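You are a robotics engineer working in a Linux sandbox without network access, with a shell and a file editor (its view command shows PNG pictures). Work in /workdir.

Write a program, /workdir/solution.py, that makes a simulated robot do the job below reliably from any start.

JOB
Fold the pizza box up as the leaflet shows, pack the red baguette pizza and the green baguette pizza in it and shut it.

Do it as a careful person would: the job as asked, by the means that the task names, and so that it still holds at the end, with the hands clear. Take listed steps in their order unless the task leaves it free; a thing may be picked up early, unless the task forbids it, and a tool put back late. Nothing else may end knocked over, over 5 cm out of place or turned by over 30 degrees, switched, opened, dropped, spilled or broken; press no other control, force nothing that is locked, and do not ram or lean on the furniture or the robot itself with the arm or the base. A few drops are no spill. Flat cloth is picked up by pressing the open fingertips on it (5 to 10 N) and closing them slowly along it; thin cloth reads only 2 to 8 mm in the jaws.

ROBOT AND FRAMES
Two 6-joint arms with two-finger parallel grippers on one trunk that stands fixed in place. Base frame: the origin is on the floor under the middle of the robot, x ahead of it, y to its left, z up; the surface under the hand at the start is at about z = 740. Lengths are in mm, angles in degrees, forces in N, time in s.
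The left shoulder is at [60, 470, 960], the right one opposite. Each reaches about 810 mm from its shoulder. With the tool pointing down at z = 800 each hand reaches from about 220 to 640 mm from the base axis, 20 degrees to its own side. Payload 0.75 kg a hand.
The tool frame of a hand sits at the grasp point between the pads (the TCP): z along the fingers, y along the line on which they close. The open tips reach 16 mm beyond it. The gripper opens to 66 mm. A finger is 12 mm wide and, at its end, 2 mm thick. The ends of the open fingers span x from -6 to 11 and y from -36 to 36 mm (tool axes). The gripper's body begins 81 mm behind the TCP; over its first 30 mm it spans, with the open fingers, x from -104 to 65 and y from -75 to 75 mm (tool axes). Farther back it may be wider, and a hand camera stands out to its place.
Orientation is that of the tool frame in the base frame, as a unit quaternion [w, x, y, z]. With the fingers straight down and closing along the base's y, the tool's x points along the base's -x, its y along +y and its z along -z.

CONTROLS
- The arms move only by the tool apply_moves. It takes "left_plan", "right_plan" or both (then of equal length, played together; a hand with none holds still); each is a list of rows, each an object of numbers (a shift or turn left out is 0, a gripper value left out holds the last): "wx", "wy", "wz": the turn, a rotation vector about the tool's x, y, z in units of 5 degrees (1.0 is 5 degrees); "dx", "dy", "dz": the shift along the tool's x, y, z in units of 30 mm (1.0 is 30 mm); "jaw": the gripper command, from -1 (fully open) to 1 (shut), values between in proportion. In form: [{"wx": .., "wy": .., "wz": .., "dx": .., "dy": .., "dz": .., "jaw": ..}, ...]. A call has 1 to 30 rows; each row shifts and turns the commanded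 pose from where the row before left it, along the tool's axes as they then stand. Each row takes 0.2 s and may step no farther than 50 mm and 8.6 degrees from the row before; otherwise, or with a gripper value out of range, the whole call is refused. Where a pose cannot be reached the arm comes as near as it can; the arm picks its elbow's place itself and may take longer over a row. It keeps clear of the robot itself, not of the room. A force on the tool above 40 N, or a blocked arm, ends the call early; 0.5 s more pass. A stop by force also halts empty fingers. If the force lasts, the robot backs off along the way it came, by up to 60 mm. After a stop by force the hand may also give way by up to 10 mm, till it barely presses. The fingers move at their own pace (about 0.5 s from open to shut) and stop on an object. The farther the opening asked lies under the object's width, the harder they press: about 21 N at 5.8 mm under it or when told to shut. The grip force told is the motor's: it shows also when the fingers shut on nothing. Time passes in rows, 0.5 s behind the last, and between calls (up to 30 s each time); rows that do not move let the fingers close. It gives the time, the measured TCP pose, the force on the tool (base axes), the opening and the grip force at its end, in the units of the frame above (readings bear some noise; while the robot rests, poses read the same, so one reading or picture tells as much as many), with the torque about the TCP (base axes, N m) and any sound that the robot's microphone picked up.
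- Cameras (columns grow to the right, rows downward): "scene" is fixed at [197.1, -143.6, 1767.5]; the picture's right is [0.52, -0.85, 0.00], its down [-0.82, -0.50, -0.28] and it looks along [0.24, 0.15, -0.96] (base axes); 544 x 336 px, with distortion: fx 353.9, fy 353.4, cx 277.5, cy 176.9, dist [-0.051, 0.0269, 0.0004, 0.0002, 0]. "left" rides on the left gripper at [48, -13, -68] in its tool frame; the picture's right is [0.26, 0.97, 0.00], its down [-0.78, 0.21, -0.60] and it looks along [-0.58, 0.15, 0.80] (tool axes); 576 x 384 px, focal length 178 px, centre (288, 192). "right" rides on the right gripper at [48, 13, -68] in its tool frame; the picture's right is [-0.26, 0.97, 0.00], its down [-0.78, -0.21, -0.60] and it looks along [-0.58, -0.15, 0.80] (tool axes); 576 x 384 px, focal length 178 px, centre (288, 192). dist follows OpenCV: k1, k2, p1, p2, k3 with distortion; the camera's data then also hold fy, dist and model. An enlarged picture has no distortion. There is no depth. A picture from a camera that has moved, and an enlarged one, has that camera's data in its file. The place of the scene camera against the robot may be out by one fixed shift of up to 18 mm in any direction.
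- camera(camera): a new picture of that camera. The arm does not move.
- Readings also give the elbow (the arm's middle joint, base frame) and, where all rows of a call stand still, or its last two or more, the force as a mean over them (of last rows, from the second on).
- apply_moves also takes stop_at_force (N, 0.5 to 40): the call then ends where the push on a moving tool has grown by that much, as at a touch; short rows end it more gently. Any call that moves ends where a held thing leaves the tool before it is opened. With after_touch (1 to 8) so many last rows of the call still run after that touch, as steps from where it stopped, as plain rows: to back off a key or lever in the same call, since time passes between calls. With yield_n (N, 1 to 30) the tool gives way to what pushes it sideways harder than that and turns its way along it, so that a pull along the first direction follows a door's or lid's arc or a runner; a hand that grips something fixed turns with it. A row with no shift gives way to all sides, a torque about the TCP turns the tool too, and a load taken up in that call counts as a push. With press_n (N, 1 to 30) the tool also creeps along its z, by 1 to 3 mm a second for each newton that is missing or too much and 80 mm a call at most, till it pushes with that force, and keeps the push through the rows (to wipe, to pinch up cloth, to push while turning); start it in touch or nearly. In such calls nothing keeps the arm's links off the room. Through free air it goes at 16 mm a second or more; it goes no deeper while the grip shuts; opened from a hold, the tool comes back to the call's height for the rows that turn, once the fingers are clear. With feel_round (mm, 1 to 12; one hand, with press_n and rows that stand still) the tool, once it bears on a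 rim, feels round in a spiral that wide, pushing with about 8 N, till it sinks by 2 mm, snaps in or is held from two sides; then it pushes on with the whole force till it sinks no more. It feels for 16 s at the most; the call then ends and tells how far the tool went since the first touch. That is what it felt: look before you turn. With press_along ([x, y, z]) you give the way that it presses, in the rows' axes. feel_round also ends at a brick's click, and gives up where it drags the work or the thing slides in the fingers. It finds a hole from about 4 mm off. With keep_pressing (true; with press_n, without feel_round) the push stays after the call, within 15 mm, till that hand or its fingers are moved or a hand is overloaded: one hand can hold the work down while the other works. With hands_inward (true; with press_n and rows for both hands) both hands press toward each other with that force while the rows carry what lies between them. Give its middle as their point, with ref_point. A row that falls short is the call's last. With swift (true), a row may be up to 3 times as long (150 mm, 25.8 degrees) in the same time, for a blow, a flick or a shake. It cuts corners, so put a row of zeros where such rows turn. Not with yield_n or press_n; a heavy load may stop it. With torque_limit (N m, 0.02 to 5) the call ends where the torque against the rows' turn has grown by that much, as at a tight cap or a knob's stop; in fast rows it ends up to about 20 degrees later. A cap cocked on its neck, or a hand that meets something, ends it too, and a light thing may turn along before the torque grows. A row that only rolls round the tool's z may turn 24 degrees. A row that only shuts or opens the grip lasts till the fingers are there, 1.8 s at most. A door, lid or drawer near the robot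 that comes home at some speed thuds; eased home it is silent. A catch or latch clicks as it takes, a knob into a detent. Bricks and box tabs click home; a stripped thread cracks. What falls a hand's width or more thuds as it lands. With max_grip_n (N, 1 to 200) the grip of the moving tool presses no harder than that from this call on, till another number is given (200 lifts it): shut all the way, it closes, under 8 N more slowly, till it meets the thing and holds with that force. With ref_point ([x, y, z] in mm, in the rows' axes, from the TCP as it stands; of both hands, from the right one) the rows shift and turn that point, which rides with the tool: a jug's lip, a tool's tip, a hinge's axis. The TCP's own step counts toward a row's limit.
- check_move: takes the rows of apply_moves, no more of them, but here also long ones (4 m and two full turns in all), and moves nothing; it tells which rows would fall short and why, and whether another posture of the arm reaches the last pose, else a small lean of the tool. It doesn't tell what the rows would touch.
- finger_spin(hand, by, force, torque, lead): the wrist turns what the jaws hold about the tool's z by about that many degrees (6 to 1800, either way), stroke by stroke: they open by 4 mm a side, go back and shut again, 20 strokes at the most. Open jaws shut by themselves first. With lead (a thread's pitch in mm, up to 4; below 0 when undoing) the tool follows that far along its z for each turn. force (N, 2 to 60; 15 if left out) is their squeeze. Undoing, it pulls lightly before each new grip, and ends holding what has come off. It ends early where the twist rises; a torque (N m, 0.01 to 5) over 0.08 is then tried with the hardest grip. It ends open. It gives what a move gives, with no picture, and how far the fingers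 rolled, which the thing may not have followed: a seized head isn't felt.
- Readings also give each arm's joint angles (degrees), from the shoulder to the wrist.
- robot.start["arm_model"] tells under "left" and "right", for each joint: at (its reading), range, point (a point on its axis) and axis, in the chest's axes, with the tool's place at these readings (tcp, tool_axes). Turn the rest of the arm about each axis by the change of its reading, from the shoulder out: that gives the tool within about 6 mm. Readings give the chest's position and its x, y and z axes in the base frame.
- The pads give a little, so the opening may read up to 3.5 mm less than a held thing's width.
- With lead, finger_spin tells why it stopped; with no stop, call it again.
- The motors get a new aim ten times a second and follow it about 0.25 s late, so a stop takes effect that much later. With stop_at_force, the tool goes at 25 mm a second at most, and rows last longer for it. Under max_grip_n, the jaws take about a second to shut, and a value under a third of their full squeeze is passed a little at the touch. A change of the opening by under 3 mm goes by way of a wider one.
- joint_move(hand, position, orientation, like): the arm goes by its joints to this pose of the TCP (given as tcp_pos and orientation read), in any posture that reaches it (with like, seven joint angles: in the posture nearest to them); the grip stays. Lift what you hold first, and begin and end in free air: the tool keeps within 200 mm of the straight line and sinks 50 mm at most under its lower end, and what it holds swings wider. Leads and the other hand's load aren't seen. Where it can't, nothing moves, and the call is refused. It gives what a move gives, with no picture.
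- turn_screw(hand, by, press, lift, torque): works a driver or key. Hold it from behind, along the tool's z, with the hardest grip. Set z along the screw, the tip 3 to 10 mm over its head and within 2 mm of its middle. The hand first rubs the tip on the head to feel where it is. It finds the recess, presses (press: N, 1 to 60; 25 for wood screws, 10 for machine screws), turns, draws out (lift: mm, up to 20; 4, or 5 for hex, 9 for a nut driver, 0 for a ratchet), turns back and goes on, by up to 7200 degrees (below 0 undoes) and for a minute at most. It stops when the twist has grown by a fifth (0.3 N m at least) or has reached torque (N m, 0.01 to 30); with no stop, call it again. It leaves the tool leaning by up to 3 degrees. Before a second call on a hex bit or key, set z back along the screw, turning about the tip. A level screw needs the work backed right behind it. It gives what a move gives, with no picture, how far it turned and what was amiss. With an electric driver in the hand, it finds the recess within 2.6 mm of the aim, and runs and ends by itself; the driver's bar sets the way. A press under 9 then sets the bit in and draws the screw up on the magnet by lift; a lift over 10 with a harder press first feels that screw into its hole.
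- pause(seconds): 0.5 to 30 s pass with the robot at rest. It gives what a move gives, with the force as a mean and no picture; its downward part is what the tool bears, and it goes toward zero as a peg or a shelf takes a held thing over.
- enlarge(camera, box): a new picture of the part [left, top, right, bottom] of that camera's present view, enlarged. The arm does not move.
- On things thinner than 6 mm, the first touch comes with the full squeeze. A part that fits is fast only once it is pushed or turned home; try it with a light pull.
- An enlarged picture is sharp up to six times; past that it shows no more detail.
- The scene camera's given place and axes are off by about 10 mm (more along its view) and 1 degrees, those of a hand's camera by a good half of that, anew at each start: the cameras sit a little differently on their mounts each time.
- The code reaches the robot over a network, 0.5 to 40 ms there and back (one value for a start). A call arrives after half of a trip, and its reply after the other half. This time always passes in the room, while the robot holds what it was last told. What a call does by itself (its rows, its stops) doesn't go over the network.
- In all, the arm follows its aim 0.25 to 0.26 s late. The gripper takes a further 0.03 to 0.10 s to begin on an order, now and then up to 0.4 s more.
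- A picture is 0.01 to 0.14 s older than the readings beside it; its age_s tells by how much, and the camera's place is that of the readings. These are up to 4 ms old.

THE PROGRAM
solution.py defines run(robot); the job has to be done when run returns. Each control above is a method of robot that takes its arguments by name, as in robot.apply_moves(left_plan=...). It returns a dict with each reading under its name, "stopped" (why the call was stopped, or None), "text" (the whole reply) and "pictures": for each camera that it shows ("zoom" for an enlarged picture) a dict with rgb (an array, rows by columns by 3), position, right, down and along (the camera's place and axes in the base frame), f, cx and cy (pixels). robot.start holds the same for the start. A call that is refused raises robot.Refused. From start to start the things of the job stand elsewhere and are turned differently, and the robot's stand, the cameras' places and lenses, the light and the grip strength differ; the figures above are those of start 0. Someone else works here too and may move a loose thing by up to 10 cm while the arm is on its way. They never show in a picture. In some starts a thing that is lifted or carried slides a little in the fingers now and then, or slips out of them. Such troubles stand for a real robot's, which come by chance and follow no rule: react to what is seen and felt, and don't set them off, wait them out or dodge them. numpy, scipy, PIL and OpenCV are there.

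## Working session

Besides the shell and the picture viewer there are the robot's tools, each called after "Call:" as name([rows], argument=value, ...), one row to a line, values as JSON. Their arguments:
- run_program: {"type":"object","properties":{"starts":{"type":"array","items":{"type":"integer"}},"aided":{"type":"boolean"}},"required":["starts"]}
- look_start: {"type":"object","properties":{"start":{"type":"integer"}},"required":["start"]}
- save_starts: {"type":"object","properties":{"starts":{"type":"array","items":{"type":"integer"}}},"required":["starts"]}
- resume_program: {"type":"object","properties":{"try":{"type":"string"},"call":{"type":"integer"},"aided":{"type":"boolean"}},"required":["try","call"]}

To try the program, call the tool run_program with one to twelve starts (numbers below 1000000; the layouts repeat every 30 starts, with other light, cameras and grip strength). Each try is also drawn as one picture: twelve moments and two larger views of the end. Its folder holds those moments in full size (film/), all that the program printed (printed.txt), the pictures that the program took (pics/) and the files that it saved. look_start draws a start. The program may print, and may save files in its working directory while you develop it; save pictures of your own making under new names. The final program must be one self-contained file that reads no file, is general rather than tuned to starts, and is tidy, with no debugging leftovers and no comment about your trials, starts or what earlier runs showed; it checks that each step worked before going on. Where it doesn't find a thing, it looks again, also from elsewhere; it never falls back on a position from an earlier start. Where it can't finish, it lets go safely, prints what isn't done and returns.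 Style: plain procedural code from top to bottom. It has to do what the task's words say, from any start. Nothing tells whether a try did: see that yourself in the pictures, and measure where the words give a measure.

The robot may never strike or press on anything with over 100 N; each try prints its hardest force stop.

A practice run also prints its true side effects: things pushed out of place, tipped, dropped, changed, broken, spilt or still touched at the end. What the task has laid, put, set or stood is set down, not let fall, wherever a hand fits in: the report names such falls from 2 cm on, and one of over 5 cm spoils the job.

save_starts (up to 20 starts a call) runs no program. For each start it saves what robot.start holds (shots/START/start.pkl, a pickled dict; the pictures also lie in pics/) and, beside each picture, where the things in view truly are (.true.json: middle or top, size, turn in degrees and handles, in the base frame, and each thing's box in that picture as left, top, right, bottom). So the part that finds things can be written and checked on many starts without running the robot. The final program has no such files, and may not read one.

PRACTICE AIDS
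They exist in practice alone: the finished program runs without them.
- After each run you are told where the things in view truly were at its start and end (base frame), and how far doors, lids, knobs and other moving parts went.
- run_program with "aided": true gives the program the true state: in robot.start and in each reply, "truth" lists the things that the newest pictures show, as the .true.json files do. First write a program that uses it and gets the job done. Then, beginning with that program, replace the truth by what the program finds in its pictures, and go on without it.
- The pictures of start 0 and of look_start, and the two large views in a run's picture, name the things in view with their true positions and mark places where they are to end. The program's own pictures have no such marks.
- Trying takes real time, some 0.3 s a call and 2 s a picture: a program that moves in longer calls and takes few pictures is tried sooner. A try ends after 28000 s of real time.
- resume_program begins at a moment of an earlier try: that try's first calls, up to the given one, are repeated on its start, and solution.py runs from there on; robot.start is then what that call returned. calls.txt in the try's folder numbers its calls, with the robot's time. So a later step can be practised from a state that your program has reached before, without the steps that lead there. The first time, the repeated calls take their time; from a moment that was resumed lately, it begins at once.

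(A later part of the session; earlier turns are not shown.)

```bash
cd /workdir; cat w/mk2.sh; cat w/e0.py; cat w/dev.py; wc w/core.py w/model.py w/sight.py w/steps.py w/job.py
```

```text
#!/bin/bash
# mk2.sh [runs/X/ck_N.txt] files...
cd /workdir
CK=""; if [[ $1 == *ck_* ]]; then CK=$(cat $1); shift; fi
(cat w/core.py w/model.py w/sight.py w/steps.py; cat w/job.py 2>/dev/null; cat w/dev.py; echo "CK='$CK'"; cat "$@") > solution.py; python3 -m py_compile solution.py
STOP_AT=lambda: D['ops']>48


# ================================================================ DEV ONLY
import pickle, os, base64, zlib, traceback
np.set_printoptions(precision=1,suppress=True,linewidth=200)
TRUE={'near side':'left side','far side':'right side','near front ear':'left front ear','far front ear':'right front ear','near back ear':'left back ear','far back ear':'right back ear','front wall':'front wall','wall top':'wall top','inner wall':'inner wall','back wall':'back wall','lid':'lid','near wing':'left lid wing','far wing':'right lid wing','flap':'lid flap'}
SHORT=dict(zip(TRUE,'ns fs nfe ffe nbe fbe F T I B lid nw fw flap'.split()))
D={'calls':0,'watch':0}
import time
class Counted:
    def __init__(s,r): s.r=r; s.start=dict(r.start); s.Refused=r.Refused
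    def __getattr__(s,n):
        f=getattr(s.r,n)
        def g(**k):
            t=time.time(); D['calls']+=1; r=f(**k); D['time']=r.get('time_s',D.get('time'))
            e=D.setdefault('timing',{}).setdefault(n,[0,0]); e[0]+=1; e[1]+=time.time()-t; return r
        return g
def seen(reply):
    if 'truth' in reply:
        t=reply['truth']; t=t['things'] if isinstance(t,dict) else t
        D.setdefault('T',{}).update({x['name']:x for x in t}); D['fresh']={x['name'] for x in t}
_note=note
def note(r):
    _note(r); seen(r)
    D.setdefault('log',[]).append(({h:(ARM[h]['q'],ARM[h]['push'],ARM[h]['tip'],ARM[h]['sent']) for h in ARM if 'sent' in ARM[h]},{k:v for k,v in r.items() if k not in ('pictures','truth')},S.get('box')))
    for l in r['text'].split('\n'):
        if not l.startswith(('left_','right_','time_s','chest')) and l.strip() and any(w in l for w in ('short','sound','click','hear','thud')): say('TEXT',l[:120])
    if r['stopped']: say('STOP',D['calls'],r['stopped'][:90].replace('stopped in ','').replace('the force on the tool passed its limit','40 N').split(';')[0])
def fb(h): return (force(h)@S['box'][1]).round(0).astype(int).tolist()
def tb(h): return in_box(tip_now(h))
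def zoom(at=None,size=240):
    sc=D.get('sc') or S['robot'].camera(camera='scene')['pictures']['scene']; D['sc']={k:v for k,v in sc.items() if k!='rgb'}
    eye=(vec(*sc['position']),np.array([sc['right'],sc['down'],sc['along']]).T); at=box_point(0,60,20) if at is None else at
    c,d=project(sc,eye,at[None]); c=c[0]; w=size*sc['f']/d[0]*1.6
    r=S['robot'].enlarge(camera='scene',box=[int(x) for x in (max(0,c[0]-w),max(0,c[1]-w*.62),min(544,c[0]+w),min(336,c[1]+w*.62))]); seen(r); return r
def truth_text(changed=False):
    if 'T' not in D: return ''
    T=D['T']; b=T.get('pizza box',{}); o=[]; last=D.setdefault('shown',{})
    for n,t in TRUE.items():
        k='pizza box '+t
        if k in T and (abs(T[k]['now']-last.get(n,0))>1.5 if changed else abs(T[k]['now'])>1.5): o.append(f"{SHORT[n]}={T[k]['now']:.0f}{'' if k in D['fresh'] else '?'}"); last[n]=T[k]['now']
    return ('' if changed else f"{[int(x) for x in b.get('centre',[])]} {b.get('yaw')} ")+(f"t{b.get('tilt')} " if b.get('tilt') else '')+' '.join(o)
def ints(x): return ','.join(str(int(round(v))) for v in x)
def watch(h,tag=''):
    if D.get('op') in ZOOM: zoom(tip_now(h),170)
    seen(S['reply'])
    e=in_box(wanted(h)[0])-in_box(true_pose(h)[0])
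    log(' ',h[0],tag if isinstance(tag,str) else round(tag),ints(tb(h)),'e',ints(e),'f',ints(fb(h)),'o',ints((S['reply'][h+'_opening'],S['reply'][h+'_finger_force'])),truth_text(True))
def true_box():
    T=D['T']; b=T['pizza box']; a=[];w=[]
    for n in ('front wall','back wall','near side','far side'):
        k='pizza box '+TRUE[n]
        if k in D['fresh'] and k in T:
            x=T[k]['axis']; d=PANELS[n][2]; a.append(np.degrees(np.arctan2(x[1],x[0])-np.arctan2(-d[0],d[1])))
            p=np.array(T[k]['pivot'][:2])-b['centre'][:2]; a.append(np.degrees(np.arctan2(p[1],p[0])-np.arctan2(d[1],d[0])))
    y=b['yaw']+np.mean([0]+[(x-b['yaw']+180)%360-180 for x in a])
    return vec(b['centre'][0],b['centre'][1],y)
ZOOM=(); STOP_AT=None
def log(*a):
    with open('log.txt','a') as f: _print(*a,file=f)
_print=print
QUIET=True
def print(*a,**k):
    log(*a)
    if not QUIET or str(a[0]).startswith(('EXC','END','DONE','halt')): _print(*a,**k)
def say(*a): print('  ',*a)
def report():
    last=D.setdefault('last',{}); o=' '.join(f'{SHORT[n]}={a:.0f}' for n,a in S['fold'].items() if abs(a-last.get(n,0))>3.5)
    last.update({n:a for n,a in S['fold'].items() if abs(a-last.get(n,0))>3.5}); e=''
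    if 'T' in D and 'pizza box' in D['T']:
        d=box_numbers()-true_box(); D.setdefault('delta',d*(1,1,0)); d=d-D['delta']
        bad=[f"{SHORT[n]}:{D['T']['pizza box '+t]['now']:.0f}/{S['fold'][n]:.0f}" for n,t in TRUE.items() if 'pizza box '+t in D['fresh'] and abs(D['T']['pizza box '+t]['now']-S['fold'][n])>4.5]
        if np.abs(d).max()>2.2: bad.append(f'pose {d}')
        if bad: e=' !'+' '.join(bad)
        log('TRUE',truth_text())
    return f"{ints(box_numbers())} q{S.get('share',0)*100:.0f} {o}{e}"
_attempt=attempt
def attempt(plan,step,*d):
    checkpoint(); c=D['calls']; D['op']=step.__name__; tag=[step.__name__.split('_')[-1]]+[SHORT.get(x,x) if isinstance(x,str) else '' for x in d[:1]]
    log('BEGIN',c,*tag)
    def planned(*d):
        e=plan(*d); h=e[1][0] if isinstance(e[1][0],str) else e[1][1][0]; tag.append(f'{h[0]}{e[0]:.0f}'); return e
    try: ok=_attempt(planned,step,*d)
    finally:
        if 'check' in S: log('check',S.pop('check'))
        print(f'c{c}',*tag,report(),flush=True)
        if step is pack: say('z',S.get('z'),'m%.2f'%S.get('match',0),[numbers_of(p) for p in S['packed'].values()])
    D['ops']=D.get('ops',0)+1
    if STOP_AT and STOP_AT(): raise SystemExit
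    return ok
def checkpoint():
    st={'pictures':{k:dict(v,rgb=v['rgb'].shape) for k,v in S['robot'].start['pictures'].items()}}
    s={k:v for k,v in S.items() if k!='robot'}; s['reply']={k:v for k,v in S['reply'].items() if k not in ('pictures','truth')}
    st=(s,ARM,{k:v for k,v in D.items() if k!='log'},st)
    open(f"ck_{D['calls']}.txt",'w').write(base64.b64encode(zlib.compress(pickle.dumps(st))).decode())
def restore(robot):
    s,a,d,st=pickle.loads(zlib.decompress(base64.b64decode(CK))); S.update(tried=[],squeeze=18); S.update(s,robot=robot); ARM.update(a); D.update(d); D['ops']=0
    for v in st['pictures'].values(): v['rgb']=np.zeros(v['rgb'],np.uint8)
    robot.start=st
_all_packed=all_packed
def all_packed():
    r=_all_packed(); log('PIZZAS',{n:ints(numbers_of(p)) for n,p in S['packed'].items()},{n:ints(numbers_of(p)) for n,p in S['pizzas'].items()},
        [(n[:3],ints(t['centre']),ints(in_box(vec(*t['centre']))),round(t['yaw'])) for n,t in D.get('T',{}).items() if 'baguette' in n and 'centre' in t]); return r
def first(): pass
def run(robot):
    robot=Counted(robot); t0=time.time()
    try:
        if CK: restore(robot); first()
        else: begin(robot); seen(robot.start); D['stage']=0
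        for D['stage'] in range(D['stage'],len(STAGES)):
            STAGES[D['stage']][1]()
            if D['stage']==0: c=S['calibration']; print('cal',c[0],'%.2f %.2f'%c[1:3],ints(c[3]),'edge',S['edge'],list(S['pizzas']),'%.0fs'%(time.time()-t0))
        print('DONE')
    except SystemExit: checkpoint(); print('halt',D['calls'])
    except Exception as e:
        print('EXC',repr(e),[(f.name,f.lineno) for f in traceback.extract_tb(e.__traceback__)][1:])
        try: zoom(); print(truth_text())
        except Exception: pass
    finally:
        pickle.dump(D.get('log'),open('log.pkl','wb')); log(D.get('timing'))
        print('END %.0fs'%(time.time()-t0),'cpu %.0f'%time.process_time(),'sim',D.get('time'),'calls',D['calls'])
  359  1682 12168 w/core.py
  222  1440  9699 w/model.py
  485  3445 25262 w/sight.py
  752  4703 33999 w/steps.py
  168   746  5990 w/job.py
 1986 12016 87118 total
```

```bash
cd /workdir; cat w/core.py w/job.py
```

```text
import re
from contextlib import suppress
from itertools import islice, product, tee

import cv2
import numpy as np
from scipy.ndimage import median_filter
from scipy.optimize import least_squares
from scipy.spatial import cKDTree
from scipy.spatial.distance import cdist
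from scipy.spatial.transform import Rotation

HANDS = ('left', 'right')
SIGN = {'left': -1.0, 'right': 1.0}
TABLE = 740.0
CARD = 2.8
S = {}      # the robot, its last reply and what is known of the things
ARM = {}    # for each hand: calibration, wanted joint angles, last command


class Trouble(Exception):
    """A step that cannot be finished."""


# ---------------------------------------------------------------- geometry

def vec(*x):
    return np.array(x, float)


UP = vec(0, 0, 1)


def unit(v):
    return np.asarray(v, float) / np.linalg.norm(v)


def sin(deg):
    return np.sin(np.radians(deg))


def cos(deg):
    return np.cos(np.radians(deg))


def rot_x(a):
    c, s = cos(a), sin(a)
    return np.array([[1, 0, 0], [0, c, -s], [0, s, c]])


def rot_y(a):
    c, s = cos(a), sin(a)
    return np.array([[c, 0, s], [0, 1, 0], [-s, 0, c]])


def rot_z(a):
    c, s = cos(a), sin(a)
    return np.array([[c, -s, 0], [s, c, 0], [0, 0, 1]])


def turn(w):
    """The matrix of a rotation vector in degrees."""
    return cv2.Rodrigues(np.radians(np.asarray(w, float)))[0]


def turn_of(R):
    return np.degrees(Rotation.from_matrix(R).as_rotvec())


def axes(z, y):
    """Tool axes with the fingers along z, closing as nearly along y as they can."""
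    z = unit(z)
    y = unit(y - z * np.dot(y, z))
    return np.c_[np.cross(y, z), y, z]


def between(a, b, t):
    return a[0] + (b[0] - a[0]) * t, a[1] @ turn(turn_of(a[1].T @ b[1]) * t)


def ride(a, b):
    """The pose b, given in the frame a."""
    return a[0] + a[1] @ b[0], a[1] @ b[1]


def inverse(a):
    return -a[1].T @ a[0], a[1].T


def nudged(a, x):
    return a[0] + x[:3], turn(x[3:6]) @ a[1]


# ---------------------------------------------------------------- arm model

LIMITS = np.array([[-175, 175], [-104, 70], [18, 178], [-175, 175], [-105, 126], [-175, 175]], float)
DEADBAND = vec(0.25, 0.56, 0.47, 0.15, 0.12, 0.38)     # degrees lost to friction
STIFFNESS = vec(79, 246, 240, 54, 86, 17)              # N m / rad
HAND_LENGTH = 199.7


def shoulder(h):
    return vec(60, -470 * SIGN[h], 960)


def chain(root, q):
    """TCP, tool axes, elbow and wrist for six joint angles."""
    upper = rot_z(q[0]) @ rot_y(q[1])
    elbow = root + upper @ vec(60, 0, 300)
    fore = upper @ rot_y(q[2])
    wrist = elbow + fore[:, 2] * 300
    R = fore @ rot_z(q[3]) @ rot_y(q[4]) @ rot_z(q[5])
    return wrist + R[:, 2] * HAND_LENGTH, R, elbow, wrist


def solve_chain(root, pose, near):
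    """Joint angles for a pose and the margin to the nearest limit (negative: out of reach)."""
    d = pose[0] - pose[1][:, 2] * HAND_LENGTH - root
    r, far, upper = np.hypot(d[0], d[1]), np.linalg.norm(d), np.hypot(60, 300)
    bend = np.arccos(np.clip((far ** 2 - upper ** 2 - 300 ** 2) / (600 * upper), -1, 1))
    crank = np.arctan2(60, 300)
    lift = np.arctan2(r, d[2]) - np.arctan2(300 * np.sin(bend), upper + 300 * np.cos(bend)) - crank
    arm = np.degrees([np.arctan2(d[1], d[0]), lift, bend + crank])
    M = (rot_z(arm[0]) @ rot_y(arm[1] + arm[2])).T @ pose[1]
    options = [np.r_[arm, np.degrees([np.arctan2(s * M[1, 2], s * M[0, 2]), s * np.arccos(np.clip(M[2, 2], -1, 1)),
                                      np.arctan2(s * M[2, 1], -s * M[2, 0])])] for s in (1, -1)]
    room = lambda q: np.minimum(q - LIMITS[:, 0], LIMITS[:, 1] - q)
    q = min(options, key=lambda q: np.abs(q - near).sum() + 20 * np.maximum(8 - room(q)[3:], 0).sum())
    return np.clip(q, *LIMITS.T), min(np.delete(room(q), 2).min(), (upper + 299 - far) / 2)


def pose_of(h, q):
    return chain(ARM[h]['root'], q)[:2]


def joints_for(h, pose, near=None):
    return solve_chain(ARM[h]['root'], pose, ARM[h]['q'] if near is None else near)


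def read_pose(h):
    w, x, y, z = S['reply'][h + '_orientation']
    return vec(*S['reply'][h + '_tcp_pos']), Rotation.from_quat([x, y, z, w]).as_matrix()


def read_joints(h):
    j, s = S['reply'][h + '_joint angles'], SIGN[h]
    return vec(s * j[0], j[1], j[3], s * j[4], j[5], s * j[6])


def motor_joints(h):
    """The motors' angles, refined by the pose reading where the wrist allows it."""
    coarse = read_joints(h)
    fine = solve_chain(shoulder(h), read_pose(h), coarse)[0]
    return fine if np.abs(fine - coarse).max() < 1 else coarse


def true_pose(h):
    return pose_of(h, motor_joints(h) + ARM[h]['offset'])


def tip_now(h):
    p, R = true_pose(h)
    return p + R @ ARM[h]['tip']


def force(h):
    return vec(*S['reply'][h + '_ft_force'])


def torque(h):
    return vec(*S['reply'][h + '_wrist_torque']) * 1000


def give(h, q, push):
    """How far the joints give way (degrees) to the arm's weight and to a push of the tip."""
    root = ARM[h]['root']
    p, R, elbow, wrist = chain(root, q)
    fore = rot_z(q[0]) @ rot_y(q[1] + q[2])
    across = rot_z(q[0])[:, 1]
    spin = np.array([UP, across, across, fore[:, 2], fore @ rot_z(q[3])[:, 1], R[:, 2]])
    origin = np.array([root, root, elbow, wrist, wrist, wrist])
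    moment = lambda point, f: (np.cross(point - origin, f) * spin).sum(1)
    sag = moment(wrist + R[:, 2] * 90, -UP) * vec(0, 0.95 / 400, 0.55 / 300, 0.65 / 90, 0.35 / 90, 0)
    return sag - np.degrees(moment(p + R @ ARM[h]['tip'], push) / 1000 / STIFFNESS)


# ---------------------------------------------------------------- motion
# A way is a list of (joint angles, opening in mm or None, push of the tip in N or None).

def command(h, q, push):
    """The pose to command so that the soft arm really gets to q and pushes as asked."""
    a = ARM[h]
    a['lead'] = np.clip(a['lead'] + 4 * (q - a['q']), -DEADBAND, DEADBAND)
    a['q'] = q
    if push is not None:
        a['push'] = np.asarray(push, float)
    return chain(shoulder(h), q - a['offset'] + a['lead'] + a['bias'] - give(h, q, a['push']))[:2]


def rows_for(h, way):
    """The rows that play a way, and the hand's state after each."""
    rows, states = [], []
    for q, opening, push in way:
        a, b = ARM[h]['sent'], command(h, q, push)
        size = max(np.linalg.norm(b[0] - a[0]) / 48, np.linalg.norm(turn_of(a[1].T @ b[1])) / 8.3)
        b = ARM[h]['sent'] = between(a, b, 1 / size) if size > 1 else b
        shift, w = a[1].T @ (b[0] - a[0]) / 30, turn_of(a[1].T @ b[1]) / 5
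        row = dict(zip(('dx', 'dy', 'dz', 'wx', 'wy', 'wz'), map(float, np.r_[shift, w])))
        if opening is not None:
            row['jaw'] = float(np.clip(1 - opening / 33, -1, 1))
        rows.append(row)
        states.append(dict(ARM[h]))
    return rows, states


def note(reply):
    S['reply'] = reply
    S['clicks'] += reply['text'].count('click')


def resend(h):
    """Makes the robot's commanded pose the one noted here, by a joint move."""
    pose, q, s = ARM[h]['sent'], motor_joints(h), SIGN[h]
    x, y, z, w = Rotation.from_matrix(pose[1]).as_quat()
    note(S['robot'].joint_move(hand=h, position=pose[0].tolist(), orientation=[float(v) for v in (w, x, y, z)],
                               like=[float(v) for v in (s * q[0], q[1], 0, q[2], s * q[3], q[4], s * q[5])]))


def anchor(h):
    """Starts afresh from where the hand is."""
    ARM[h].update(q=motor_joints(h) + ARM[h]['offset'], lead=np.zeros(6), bias=np.zeros(6), extra=np.zeros(3))
    ARM[h]['sent'] = command(h, ARM[h]['q'], np.zeros(3))
    resend(h)


def go(left=None, right=None, carrying=False, **options):
    """Plays the ways together. Card that slides out from between the fingers is no reason to stop."""
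    ways = {h: list(w) for h, w in (('left', left), ('right', right)) if w}
    count, done = max(map(len, ways.values())), 0
    for way in ways.values():
        way += [(way[-1][0], None, None)] * (count - len(way))
    while done < count:
        plans = {h: rows_for(h, way[done:done + 30]) for h, way in ways.items()}
        note(S['robot'].apply_moves(**{h + '_plan': plans[h][0] for h in ways}, **options))
        stop = S['reply']['stopped'] or ''
        if 'left the tool' in stop and not carrying:
            row = min(int(re.search(r'\d+|$', stop).group() or 30), 30, count - done)
            for h in ways:
                ARM[h].update(plans[h][1][row - 1])
            for h in HANDS:
                resend(h)
            done += row
        elif stop or 'short by' in S['reply']['text']:
            for h in HANDS:
                anchor(h)
            raise Trouble(f"the arm stopped: {stop or 'it fell short'}")
        else:
            done += 30


def swing(h, *stops, opening=None):
    """A way through the stops that is straight in joint space."""
    way = []
    for q0, q1 in zip((ARM[h]['q'],) + stops, stops):
        n = int(np.abs(q1 - q0).max() / 9) + 1
        while True:
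            qs = np.linspace(q0, q1, n + 1)
            poses = [pose_of(h, q) for q in qs]
            if all(np.linalg.norm(a[0] - b[0]) < 32 and np.linalg.norm(turn_of(a[1].T @ b[1])) < 6
                   for a, b in zip(poses, poses[1:])):
                break
            n += 1 + n // 8
        way += [(q, opening, None) for q in qs[1:]]
    return way


def line(h, pose, opening=None, push=None, rows=1, after=None):
    """A straight way to the pose, over which the push changes evenly. It may go on from the end of another way."""
    q, _, old = after[-1] if after else (ARM[h]['q'], None, ARM[h]['push'])
    new = old if push is None else np.asarray(push, float)
    start, way = pose_of(h, q), list(after or [])
    size = max(np.linalg.norm(pose[0] - start[0]) / 28, np.linalg.norm(turn_of(start[1].T @ pose[1])) / 5.5,
               np.linalg.norm(new - old) / 9)
    n = max(rows, int(np.ceil(size)))
    for k in range(1, n + 1):
        q, margin = joints_for(h, between(start, pose, k / n), q)
        if margin < -8:
            raise Trouble(f'the {h} hand cannot reach {np.round(pose[0])}')
        way.append((q, opening, old + (new - old) * k / n))
    return way


def wanted(h):
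    return pose_of(h, ARM[h]['q'])


def move(h, *poses, opening=None, push=None, rows=1, **options):
    way = None
    for pose in poses:
        way = line(h, pose, opening, push, rows, way)
    go(**{h: way}, **options)


def shift(h, by, **how):
    p, R = wanted(h)
    move(h, (p + by, R), **how)


def at_tip(h, point, R):
    return point - R @ ARM[h]['tip'], R


def trim(h):
    """Learns what is left of the tracking error, in free air."""
    a = ARM[h]
    a['bias'] = np.clip(a['bias'] + a['q'] - a['offset'] - motor_joints(h), -1.5, 1.5)


def begin(robot):
    S.update(robot=robot, reply=robot.start, box=box_pose((420, 100, 0)), fold=dict.fromkeys(PANELS, 0.0),
             things=np.zeros((0, 4)), clutter=np.zeros((0, 2)), pizzas={}, packed={}, set={}, tried=[], squeeze=18, clicks=0)
    for h in HANDS:
        ARM[h] = dict(root=shoulder(h), offset=np.zeros(6), tip=vec(1, 0, 16))
        anchor(h)


# ---------------------------------------------------------------- the blank
# Box frame: u across the blank, v along it toward the lid, z up from the table.

HALF_OUTLINE = [
    (0, -207), (34, -207), (34, -209.8), (68, -209.8), (68, -207), (86, -207), (89, -156.6), (89, -150),
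    (92.3, -150), (92.3, -96), (95.2, -96), (95.2, -153), (133, -153), (143, -133), (143, -93.3), (144.7, -93.3),
    (144.7, 93.3), (143, 93.3), (143, 133), (133, 153), (95.2, 153), (95.2, 96), (92, 96), (92, 149.7),
    (87.2, 149.7), (87.2, 156), (98, 159), (106, 165), (114, 174), (123, 188), (132.8, 206), (132.8, 309.5),
    (87.2, 327), (87.2, 333), (83, 333.5), (71, 378.5), (0, 378.5)]


def box_point(u, v, z):
    return S['box'][0] + S['box'][1] @ vec(u, v, z)


def box_dir(u, v, z):
    return S['box'][1] @ vec(u, v, z)


def in_box(point):
    return (point - S['box'][0]) @ S['box'][1]


def box_pose(x):
    return vec(x[0], x[1], TABLE), rot_z(x[2])


def numbers_of(pose):
    return vec(*pose[0][:2], np.degrees(np.arctan2(pose[1][1, 0], pose[1][0, 0])))


def box_numbers():
    return numbers_of(S['box'])


# ---------------------------------------------------------------- the job

HANDY = vec(400, 100, 0)    # the place of the box that suits both arms best


def remoteness(box):
    return np.linalg.norm((numbers_of(box) - HANDY) * (1, 1, 2)) / 25


STATIONS = sorted(map(box_pose, product(range(355, 476, 15), range(55, 281, 15), range(-30, 31, 10))), key=remoteness)


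def worth_of(box, plan, details):
    """How well a step could be done with the box at a place."""
    here, S['box'] = S['box'], box
    try:
        return min(plan(*details)[0], AMPLE) - remoteness(box)
    except Trouble:
        return -99
    finally:
        S['box'] = here


def free_stations():
    """The places to which the box can slide without touching anything or leaving the table."""
    dots = in_box(box_dots())
    things = np.r_[S['things'], low_things()]
    tree = cKDTree(things[:, :3])

    def clearance(box):
        points = carried(box, dots)
        distance, k = tree.query(points, distance_upper_bound=60)
        return min((distance - np.r_[things[:, 3], 0][k]).min(), points[:, 0].min() - 175)

    least = min(clearance(S['box']) - 1, 8)
    for box in STATIONS:
        on_table = carried(box, DOTS['base'])[:, 0].min() > S['edge'] + 3
        if on_table and clearance(box) > 12 and all(clearance(between(S['box'], box, t)) > least for t in (0.3, 0.6)):
            yield box


def make_room(plan, details):
    """Slides the box to a place where a step can be done clearly better, if there is one."""
    best, goal = worth_of(S['box'], plan, details) + 2.5, None
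    if best >= AMPLE or max(S['fold'][name] for name in SIDES) < 50:
        return
    survey(picture('scene'))
    for k, box in enumerate(free_stations()):
        if best >= AMPLE - remoteness(box) or k > (12 if best > -50 else 150):
            break
        worth = worth_of(box, plan, details)
        if worth > best and worth_of(S['box'], plan_drag, [box]) > -99:
            best, goal = worth, box
    if goal:
        attempt(plan_drag, drag, goal)


def attempt(plan, step, *details):
    """Does a step, gets clear if it fails, and looks at what came of it. Tells whether it went through."""
    before, tried = dict(S['fold']), len(S['tried'])
    try:
        step(plan(*details), *details)
    except (Trouble, S['robot'].Refused) as trouble:
        print(trouble)
        withdraw()
        look(before, 4)
        return False
    del S['tried'][tried:]
    look(before, 20)
    return True


def perform(plan, step, *details):
    make_room(plan, details)
    return attempt(plan, step, *details)


def crease(name, angle, enough):
    """Folds a panel over till it stays at enough of an angle by itself."""
    needed = 30    # how high it has to stand for the fingers to close on it
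    for _ in until(lambda: S['fold'][name] >= enough, 12, f'the {name} does not stay folded'):
        if S['fold'][name] < needed:
            perform(plan_lift, lift, name)
        elif not perform(plan_bend, bend, name, angle):
            needed = 38


def fold_sides():
    for name in sorted(SIDES, key=lambda name: -worth_of(S['box'], plan_lift, [name])):
        crease(name, 136, 68)
    for name in SIDES:
        for _ in until(lambda: S['set'].get(name, 0) > 87, 3, f'the {name} does not stand upright'):
            perform(plan_overfold, overfold, name)


def fold_ears():
    for name in EARS:
        for _ in until(lambda: S['fold'][name] > 68, 4, f'the {name} does not stay folded'):
            crease(PANELS[name][0], 90, 58)
            perform(plan_ear, fold_ear, name)


def fold_front():
    for _ in until(lambda: S['fold']['front wall'] > 30, 6, 'the front wall does not stay up'):
        perform(plan_lift, lift, 'inner wall')
        if S['fold']['inner wall'] > 1.5:
            perform(plan_front, raise_front)
    for _ in until(lambda: wall_doubled() and S['clicks'] >= 2, 6, 'the front wall does not lock'):
        for name in () if wall_doubled() else SIDES:    # they sag, and the wall only closes over the ears of upright sides
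            perform(plan_bend, bend, name, 90)
        perform(plan_wall, fold_wall)
    S['fold'].update(dict.fromkeys(FRONT, 90))


def fold_lid():
    """The wings and the flap are creased while the table still backs the lid. Then the lid goes up."""
    for name in WINGS:
        crease(name, 145, 74)
    crease('flap', 108, 54)
    for _ in until(lambda: S['fold']['back wall'] > 32, 5, 'the lid does not stay up'):
        if S['fold']['back wall'] < 16:
            perform(plan_lid_lift, lift_lid)
        else:
            perform(plan_lid, raise_lid)


def all_packed():
    """Looks for the pizzas, and notes those that lie well in the box."""
    S['packed'] = {}
    for name in PIZZAS:
        find_pizza(name)
    for name in PIZZAS:
        place = ride(inverse(S['box']), S['pizzas'][name])
        if fits_in(place):
            S['packed'][name] = place
            del S['pizzas'][name]
    return not S['pizzas']


def pack_pizzas():
    for _ in until(all_packed, 10, 'the pizzas do not lie in the box'):
        perform(plan_pack, pack, next(name for name in PIZZAS if name in S['pizzas']))


def shut_box():
    shut = lambda: S['fold']['back wall'] > 80 and S['fold']['back wall'] + S['fold']['lid'] > 174
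    for _ in until(shut, 3, 'the lid does not stay shut'):
        perform(plan_shutting, shut_lid)


STAGES = [('find the blank', calibrate), ('fold the sides up', fold_sides), ('fold the ears in', fold_ears),
          ('fold and lock the front wall', fold_front), ('fold the lid', fold_lid), ('pack the pizzas', pack_pizzas),
          ('shut the box', shut_box)]


def run(robot):
    done = 0
    try:
        begin(robot)
        for _, stage in STAGES:
            stage()
            done += 1
        print('The box is folded, packed and shut.')
    except (Trouble, robot.Refused) as trouble:
        withdraw()
        print(f"{trouble}. Not done: {', '.join(words for words, _ in STAGES[done:])}.")
```

```bash
cd /workdir; sed -n 1,380p w/steps.py
```

```text
# ---------------------------------------------------------------- working with force

def settle_on(h, pose, way_in):
    """Comes to a pose in free air from a short way off, and corrects what the soft arm lacks."""
    move(h, moved(pose, way_in))
    trim(h)
    move(h, pose, rows=2)
    trim(h)


def bear(h, *steps, **options):
    """Goes through steps of (pose, opening, push, rows), then learns how far the push was out."""
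    a, way = ARM[h], None
    for pose, opening, push, rows in steps:
        way = line(h, pose, opening, push + a['extra'], rows, way)
    go(**{h: way}, **options)
    a['extra'] = np.clip(a['extra'] + 0.7 * (push + force(h)), -12, 12)


def follow(each=1, most=22, rows=2, **steps):
    """Takes hands through steps of (pose, opening, push), making up for the arms' lag after every few."""
    for i in range(0, max(map(len, steps.values())), each):
        ways = dict.fromkeys(steps)
        for h in steps:
            for pose, opening, push in steps[h][i:i + each]:
                ways[h] = line(h, pose, opening, push, rows, ways[h])
        go(**ways)
        for h in steps:
            a = ARM[h]
            a['bias'] = np.clip(a['bias'] + 0.6 * (a['q'] - a['offset'] - motor_joints(h)), -3, 3)
            watch(h)
            if np.linalg.norm(force(h) + a['push']) > most:
                raise Trouble(f'the {h} hand is caught')


def until(done, tries, what):
    """Counts the tries till something is done."""
    for k in range(tries):
        if done():
            return
        yield k
    if not done():
        raise Trouble(what)


def watch(h, tag=''):
    pass


def dwell(seconds):
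    note(S['robot'].pause(seconds=seconds))


def relax(h):
    """Takes all push off the hand."""
    ARM[h]['extra'] = np.zeros(3)
    shift(h, UP * 2, push=np.zeros(3), rows=2)


def withdraw():
    """Lets go, and draws the hands that are low down back along their fingers. A hand that pins the box goes last."""
    for h in sorted(HANDS, key=lambda h: -S['reply'][h + '_opening']):
        if wanted(h)[0][2] < TABLE + 260 and np.abs(ARM[h]['q'] - ARM[h]['park']).max() > 1:
            try:
                relax(h)
                move(h, wanted(h), opening=66 * (S['reply'][h + '_opening'] > 1), rows=3, max_grip_n=200)
                shift(h, UP * 10 - wanted(h)[1][:, 2] * 45, rows=4)
                shift(h, UP * 30)
            except (Trouble, S['robot'].Refused) as trouble:
                print(trouble)


def join_in(h, hover, opening, tip=(1.5, 0, 16)):
    """Brings a hand over its work."""
    ARM[h]['tip'] = vec(*tip)
    S['tried'].append(hover)
    travel(h, hover, opening)


def approach(*how):
    """Brings the first hand of a step over the box, and makes sure that the box is still where it was."""
    join_in(*how)
    check_unmoved()


def holding_options(h):
    for u, v in product((-50, 0, 50), (-60, -20, 20, 60)):
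        for lean, heading in [(0, 0)] + list(product((20, 35, 48), range(30, 181, 30))):
            for roll in (0, 90, 180, 270):
                R = rot_z(-SIGN[h] * heading) @ rot_y(lean) @ axes(-UP, rot_z(roll)[:, 1])
                pose = placed((box_point(u, v, CARD), np.eye(3)), np.zeros(3), R)
                yield h, lean / 25 + np.hypot(u, v) / 100, [(moved(pose, -R[:, 2] * 45), 0), (pose, 0)], None


def choose_pair(options, moving, touched=(), also=np.zeros((0, 4))):
    """Picks one of a hand's options, and a place out of its way where the other hand pins the base to the table."""
    holders, best = {}, None
    for work in islice(ranked(options, moving, touched), 24):
        if best and best[0] >= work[0]:
            break
        h = other(work[1][0])
        holders[h], entries = tee(holders.get(h) or ranked(holding_options(h)))
        for hold in entries:
            if best and best[0] >= min(work[0], hold[0]):
                break
            apart = gap(hold[2][-len(balls_now(h)):], np.r_[work[2], also])
            total = min(work[0], hold[0], apart / 3)
            if apart > 8 and (best is None or total > best[0]):
                best = total, work, hold
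    if best is None:
        raise Trouble(f'the hands cannot both get at the {moving[0]}')
    return best


def hold_base(hold):
    _, (h, _, (_, (pose, _)), _), _, hover = hold
    approach(h, hover, 0)
    settle_on(h, moved(pose, UP * 4), -pose[1][:, 2] * 8)
    bear(h, (pose, None, -UP * 2, 2), (pose, None, -UP * 12, 2))
    bear(h, (pose, None, -UP * 22, 2))
    bear(h, (pose, None, -UP * 22, 1))
    watch(h, 'holds')


def stop_holding(h):
    relax(h)
    shift(h, UP * 6 - wanted(h)[1][:, 2] * 45)


# ---------------------------------------------------------------- creasing with one hand
# One finger pins the card behind the crease. The other grips the panel's cut edge, and the hand rolls back.

LENGTH = {'side': 53.2, 'wing': 45.6, 'flap': 45.5, 'wall': 51.5}
BEHIND = 6          # how far behind the crease the card is pinned
LEVEL = -2.4        # the roll at which one fingertip is on the card and the other on the table


def straddle(frame, lean, flip, roll, opening, up=0):
    return placed(frame, vec(-BEHIND - 2.2, 0, CARD / 2 + up), jaws_along_x(roll, lean, flip), -flip * (opening / 2 + 2.2))


def pinch(frame, lean, flip, roll, out):
    return placed(frame, rot_y(-roll) @ vec(0, 0, out), jaws_along_x(roll, lean, flip))


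def spring_back(angle):
    """Where a crease comes to rest after being held at an angle for some seconds."""
    return float(np.interp(angle, (10, 24, 58, 180), (0, 6.5, 32, 106.5)))


def length_of(name):
    return LENGTH[name.split()[-1]]


def spots_on(name, spots, leans=(0, -15, 15, -28, 28)):
    """Both hands, and frames along a crease, each with the leans and flips that a hand may take there."""
    for h, along, lean, flip in product(HANDS, spots, leans, (1, -1)):
        yield h, abs(lean) / 6 + abs(along) / 40, (ride(crease_frame(name), (vec(0, along, 0), np.eye(3))), lean, flip)


def plan_lift(name):
    options, rolls = [], (24,) if name in FRONT else (48, 41, 34) if S['fold'][name] >= 4 else (22,)
    for (h, cost, spot), roll in product(spots_on(name, (0, -20, 20, -40, 40)), rolls):
        last = straddle(*spot, roll, length_of(name) + 2)
        plan = [(straddle(*spot, LEVEL, 64, 60), 64), (straddle(*spot, LEVEL, 64), 64), (last, length_of(name)),
                (moved(last, UP * 40), 64)]
        if carried(spot[0], (length_of(name) + 6, 0, 0))[0] > S['edge'] + 12:
            options.append((h, cost + (rolls[0] - roll) / 4, plan, (spot, roll)))
    return choose(options, family(name))


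def level_out(h, spot, push):
    """Rolls the hand till the outer fingertip bears on the table too. Gives that roll."""
    out = spot[0][1][:, 0]
    for roll in LEVEL + 0.3 - 0.55 * np.arange(5):
        bear(h, (straddle(*spot, roll, S['reply'][h + '_opening']), None, push, 2))
        lever = (torque(h) @ np.cross(out, UP) - 16 * force(h) @ out) / max(force(h)[2], 5)
        watch(h, f'level {roll:.1f} {lever:.0f}')
        if lever > -15:
            break
    return roll


def lift(chosen, name):
    """Grips a panel's edge, rolls it up and holds it there, so that it springs back only part of the way."""
    _, (h, _, _, (spot, roll)), _, hover = chosen
    rest = S['fold'][name]
    width = length_of(name) * cos(rest) + BEHIND
    pose = lambda roll, opening=None: straddle(*spot, roll, opening or S['reply'][h + '_opening'])
    grip, start, inward = 17 if rest < 15 else 13, LEVEL + (0.3 if rest < 4 else 1.2), -spot[0][1][:, 0]
    push = -UP * (0.6 * grip + 11 - 3 * inward @ unit(spot[0][0] - shoulder(h))) + inward * 0.3 * grip
    approach(h, hover, min(65.5, width + 6), (1.5, -spot[2] * 27, 16))
    settle_on(h, moved(pose(start), UP * 3), UP * 5)
    bear(h, (pose(start), None, -UP * 2, 2), (pose(start), None, -UP * 13, 2))
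    watch(h, f'landed {spot[1:]} {roll}')
    if rest < 4:    # the outer finger has to meet the edge just over the table
        start = level_out(h, spot, push) + 0.2
    else:
        bear(h, (pose(start), None, push, 2))
    bear(h, (pose(start), None, push, 1), (pose(start, width - 3), 0, push, 8), max_grip_n=float(S['squeeze'] * grip / 17))
    watch(h, 'grip')
    if S['reply'][h + '_opening'] < length_of(name) * cos(rest) - 7.5:
        raise Trouble(f'the {name} slid under the fingers')
    felt = S['reply'][h + '_finger_force']
    S['squeeze'] = np.clip(S['squeeze'] + 0.6 * (grip - felt), 14, 22)
    for angle in np.linspace(0, roll, int(roll / 13) + 2)[1:]:
        bear(h, (pose(angle), None, inward * 0.25 * felt - UP * (0.7 * felt + 6.5), 4))
        watch(h, angle)
        if S['reply'][h + '_opening'] < width - 20:
            S['fold'][name] = max(rest, spring_back(rest + angle - 6)) + 1.2
            raise Trouble(f'the {name} slipped from the fingers')
    dwell(5)
    S['fold'][name] = spring_back(rest + roll + 3)
    relax(h)
    shift(h, UP * 14, opening=65.5, rows=2, max_grip_n=200)
    shift(h, UP * 40)


# ---------------------------------------------------------------- holding a standing panel

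def fork(spot, name, angle, depth):
    """The pose and the opening that have one finger at a leaning panel's edge and the other on its inner face."""
    opening = depth * abs(cos(angle)) / sin(angle) + 3
    point = vec(length_of(name) * cos(angle) - depth * cos(angle) / sin(angle) / 2, 0, length_of(name) * sin(angle) - depth)
    return placed(spot[0], point, jaws_along_x(0, *spot[1:])), opening


def depth_of(name, most=25):
    return min(most, length_of(name) * sin(S['fold'][name]) - 3)


def grab_plan(spot, name, most=25):
    pose = fork(spot, name, S['fold'][name], depth_of(name, most))[0]
    return [(moved(pose, UP * 50), 66), (pose, 66), (pinch(*spot, 0, length_of(name) - most), 0)]


def grab(h, spot, name, hover, come=approach, most=25):
    """Closes the fingers on a panel, which stands it upright. Gives the fingertips' height on it."""
    rest, depth = S['fold'][name], depth_of(name, most)
    pose, opening = fork(spot, name, rest, depth)
    come(h, hover, min(66, opening + 28))
    settle_on(h, pose, UP * (depth + 8))
    push = lambda angle: -UP * np.interp(angle, (30, 70), (8, 3))    # keeps the box from sliding away under the inner finger
    way = line(h, pose, None, push(rest), 2)
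    for opening in np.arange(opening - 4, 4, -6):
        angle = np.degrees(np.arctan2(depth, opening - 3))
        way = line(h, fork(spot, name, angle, depth + (angle - rest) / 25)[0], opening, push(angle), 2, way)
    out = length_of(name) - depth - (90 - rest) / 30
    go(**{h: line(h, pinch(*spot, 0, out), 0, push(90), 4, way)})
    watch(h, 'shut')
    if S['reply'][h + '_opening'] > 3.6:    # a grip that has stalled only goes on after it has been eased
        move(h, wanted(h), opening=S['reply'][h + '_opening'] + 3)
        move(h, wanted(h), opening=0, rows=3)
        watch(h, 'shut')
    if not 1 < S['reply'][h + '_opening'] < 10:
        raise Trouble(f'the fingers did not shut on the {name}')
    return out + np.clip(true_pose(h)[0][2] - wanted(h)[0][2], -6, 6)


def let_go(h, name, outward):
    aside = outward * max(0, length_of(name) * cos(S['fold'][name]) - 26)
    shift(h, aside, opening=66, push=np.zeros(3), rows=4)
    shift(h, UP * 55)


def plan_bend(name, angle):
    return choose([(h, cost, grab_plan(spot, name) + [(pinch(*spot, min(angle - 90, 48), 25), 0)], spot)
                   for h, cost, spot in spots_on(name, (0, -20, 20, -40, 40))], family(name))


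def bend(chosen, name, angle):
    """Holds a panel folded over to the angle, so that it springs back only part of the way."""
    _, (h, _, _, spot), _, hover = chosen
    out = grab(h, spot, name, hover)
    top = min(angle - 90, np.degrees(np.arctan2(out + 85, 76)))
    for part in (0.5, 0.9, 1) if top else ():
        move(h, pinch(*spot, top * (part - 0.2), out), pinch(*spot, top * part, out), push=-UP * 5)
        trim(h) if part < 1 else dwell(8)
        watch(h, f'roll {top * part:.0f}')
        if S['reply'][h + '_opening'] < 1:
            raise Trouble(f'the {name} slipped from the fingers')
    move(h, pinch(*spot, top / 2, out), pinch(*spot, 0, out))
    S['set'][name] = S['fold'][name] = max(S['set'].get(name, 0), spring_back(90 + top))
    let_go(h, name, spot[0][1][:, 0])


OVERFOLD = 152      # from this angle a side springs back to upright


def overfold_pose(spot, angle, out):
    return placed(spot[0], rot_y(-angle) @ vec(out, 0, -CARD / 2), jaws_along_x(42, *spot[1:]), spot[2] * 5)


def plan_overfold(name):
    return choose([(h, cost, grab_plan(spot, name, 10) + [(overfold_pose(spot, OVERFOLD, 43), 10)], spot)
                   for h, cost, spot in spots_on(name, (0, -20, 20, -40, 40))], family(name))


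def overfold(chosen, name):
    """Takes a creased side by its edge and presses it well over, so that it stands upright afterwards."""
    _, (h, _, _, spot), _, hover = chosen
    out = grab(h, spot, name, hover, most=10)
    for roll in (21, 42):
        move(h, pinch(*spot, roll, out), push=-UP * roll / 4, rows=4)
        trim(h)
        watch(h, roll)
    path = [(138, 9), (145, 14), (OVERFOLD - 2, 18)] + [(OVERFOLD, 18)] * 6
    follow(rows=3, most=17, **{h: [(overfold_pose(spot, a, out), 10, spot[0][1] @ vec(-0.3, 0, -1) * push) for a, push in path]})
    ARM[h]['bias'] = np.zeros(6)
    move(h, overfold_pose(spot, 135, out), push=-UP * 3, rows=3)
    move(h, pinch(*spot, 22, out), pinch(*spot, 0, out), push=np.zeros(3), rows=3)
    S['set'][name] = S['fold'][name] = spring_back(OVERFOLD)
    S['fold'].update(dict.fromkeys(family(name)[1:], -20))
    let_go(h, name, np.zeros(3))


def plan_drag(goal):
    options = []
    for name in SIDES:
        for h, cost, spot in spots_on(name, (0, -40, 40)) if S['fold'][name] > 50 else ():
            plan = grab_plan(spot, name)
            there = ride(goal, ride(inverse(S['box']), plan[-1][0]))
            options.append((h, cost, plan + [(there, 0), (moved(there, UP * 55), 66)], (spot, name)))
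    return choose(options, list(PANELS))


def drag(chosen, goal):
    """Takes the box by a standing side and slides it to a new place."""
    _, (h, _, _, (spot, name)), _, hover = chosen
    there = ride(goal, ride(inverse(S['box']), pinch(*spot, 0, grab(h, spot, name, hover))))
    size = max(np.linalg.norm(there[0] - wanted(h)[0]) / 10, np.linalg.norm(turn_of(wanted(h)[1].T @ there[1])) / 2)
    move(h, moved(wanted(h), UP * 3), moved(there, UP * 3), rows=2 + int(size / 2))
    trim(h)
    move(h, there, rows=2)
    S['box'] = goal
    let_go(h, name, np.zeros(3))


# ---------------------------------------------------------------- ears

def ear_steps(name, lean, slant, flip):
    """The outer fingertip sweeps the ear round, low down, so that the side hardly gives way. The last step leads back."""
    side = PANELS[name][0]
    out, inward = box_dir(*PANELS[name][2], 0), -box_dir(*PANELS[side][2], 0)
    tool = axes(-(UP * cos(slant) + inward * sin(slant)) * cos(lean) - out * sin(lean),
                (inward * cos(slant) - UP * sin(slant)) * flip)
    corner = box_point(PANELS[side][1][0], PANELS[name][1][1], 17), np.eye(3)
    first, last = S['fold'][name] - 32, (120 if name in FRONT_EARS else 135) + 12 * (S['fold'][name] > 30)
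    return [(placed(corner, 44 * (out * cos(a) + inward * sin(a)), tool, -flip * 31), 62,
             (inward * cos(a) - out * sin(a)) * 3 * (a > first + 20))
            for a in [*np.linspace(first, last, 2 * int((last - first) / 38) + 3), 70]]


def plan_ear(name):
    options = []
    for h, lean, slant, flip in product(HANDS, (10, 22, 32, 42), (-14, -7, 0, 7), (1, -1)):
        steps = ear_steps(name, lean, slant, flip)
        plan = [(moved(steps[0][0], UP * 55), 62)] + [step[:2] for step in steps[::2] + steps[-1:]]
        options.append((h, abs(lean - 25) / 10 + abs(slant + 11) / 4, plan + [(moved(steps[-1][0], UP * 65), 62)], steps))
    return choose_pair(options, [name], [PANELS[name][0]])


def fold_ear(chosen, name):
    _, (_, (h, _, _, steps), _, hover), hold = chosen
    hold_base(hold)
    join_in(h, hover, 62)
    settle_on(h, steps[0][0], UP * 45)
    follow(2, **{h: steps[1:-1]})
    dwell(6)
    watch(h, 'held')
    move(h, steps[-3][0], steps[-1][0], moved(steps[-1][0], UP * 65), push=np.zeros(3), rows=3)
    S['fold'].update({name: 85, PANELS[name][0]: min(S['fold'][PANELS[name][0]] - 2, 82)})
    stop_holding(other(h))


# ---------------------------------------------------------------- the front wall

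FRONT_PATH = [  # the three folds, the place pushed, the hand's slant, its push, and the outer finger's place
```

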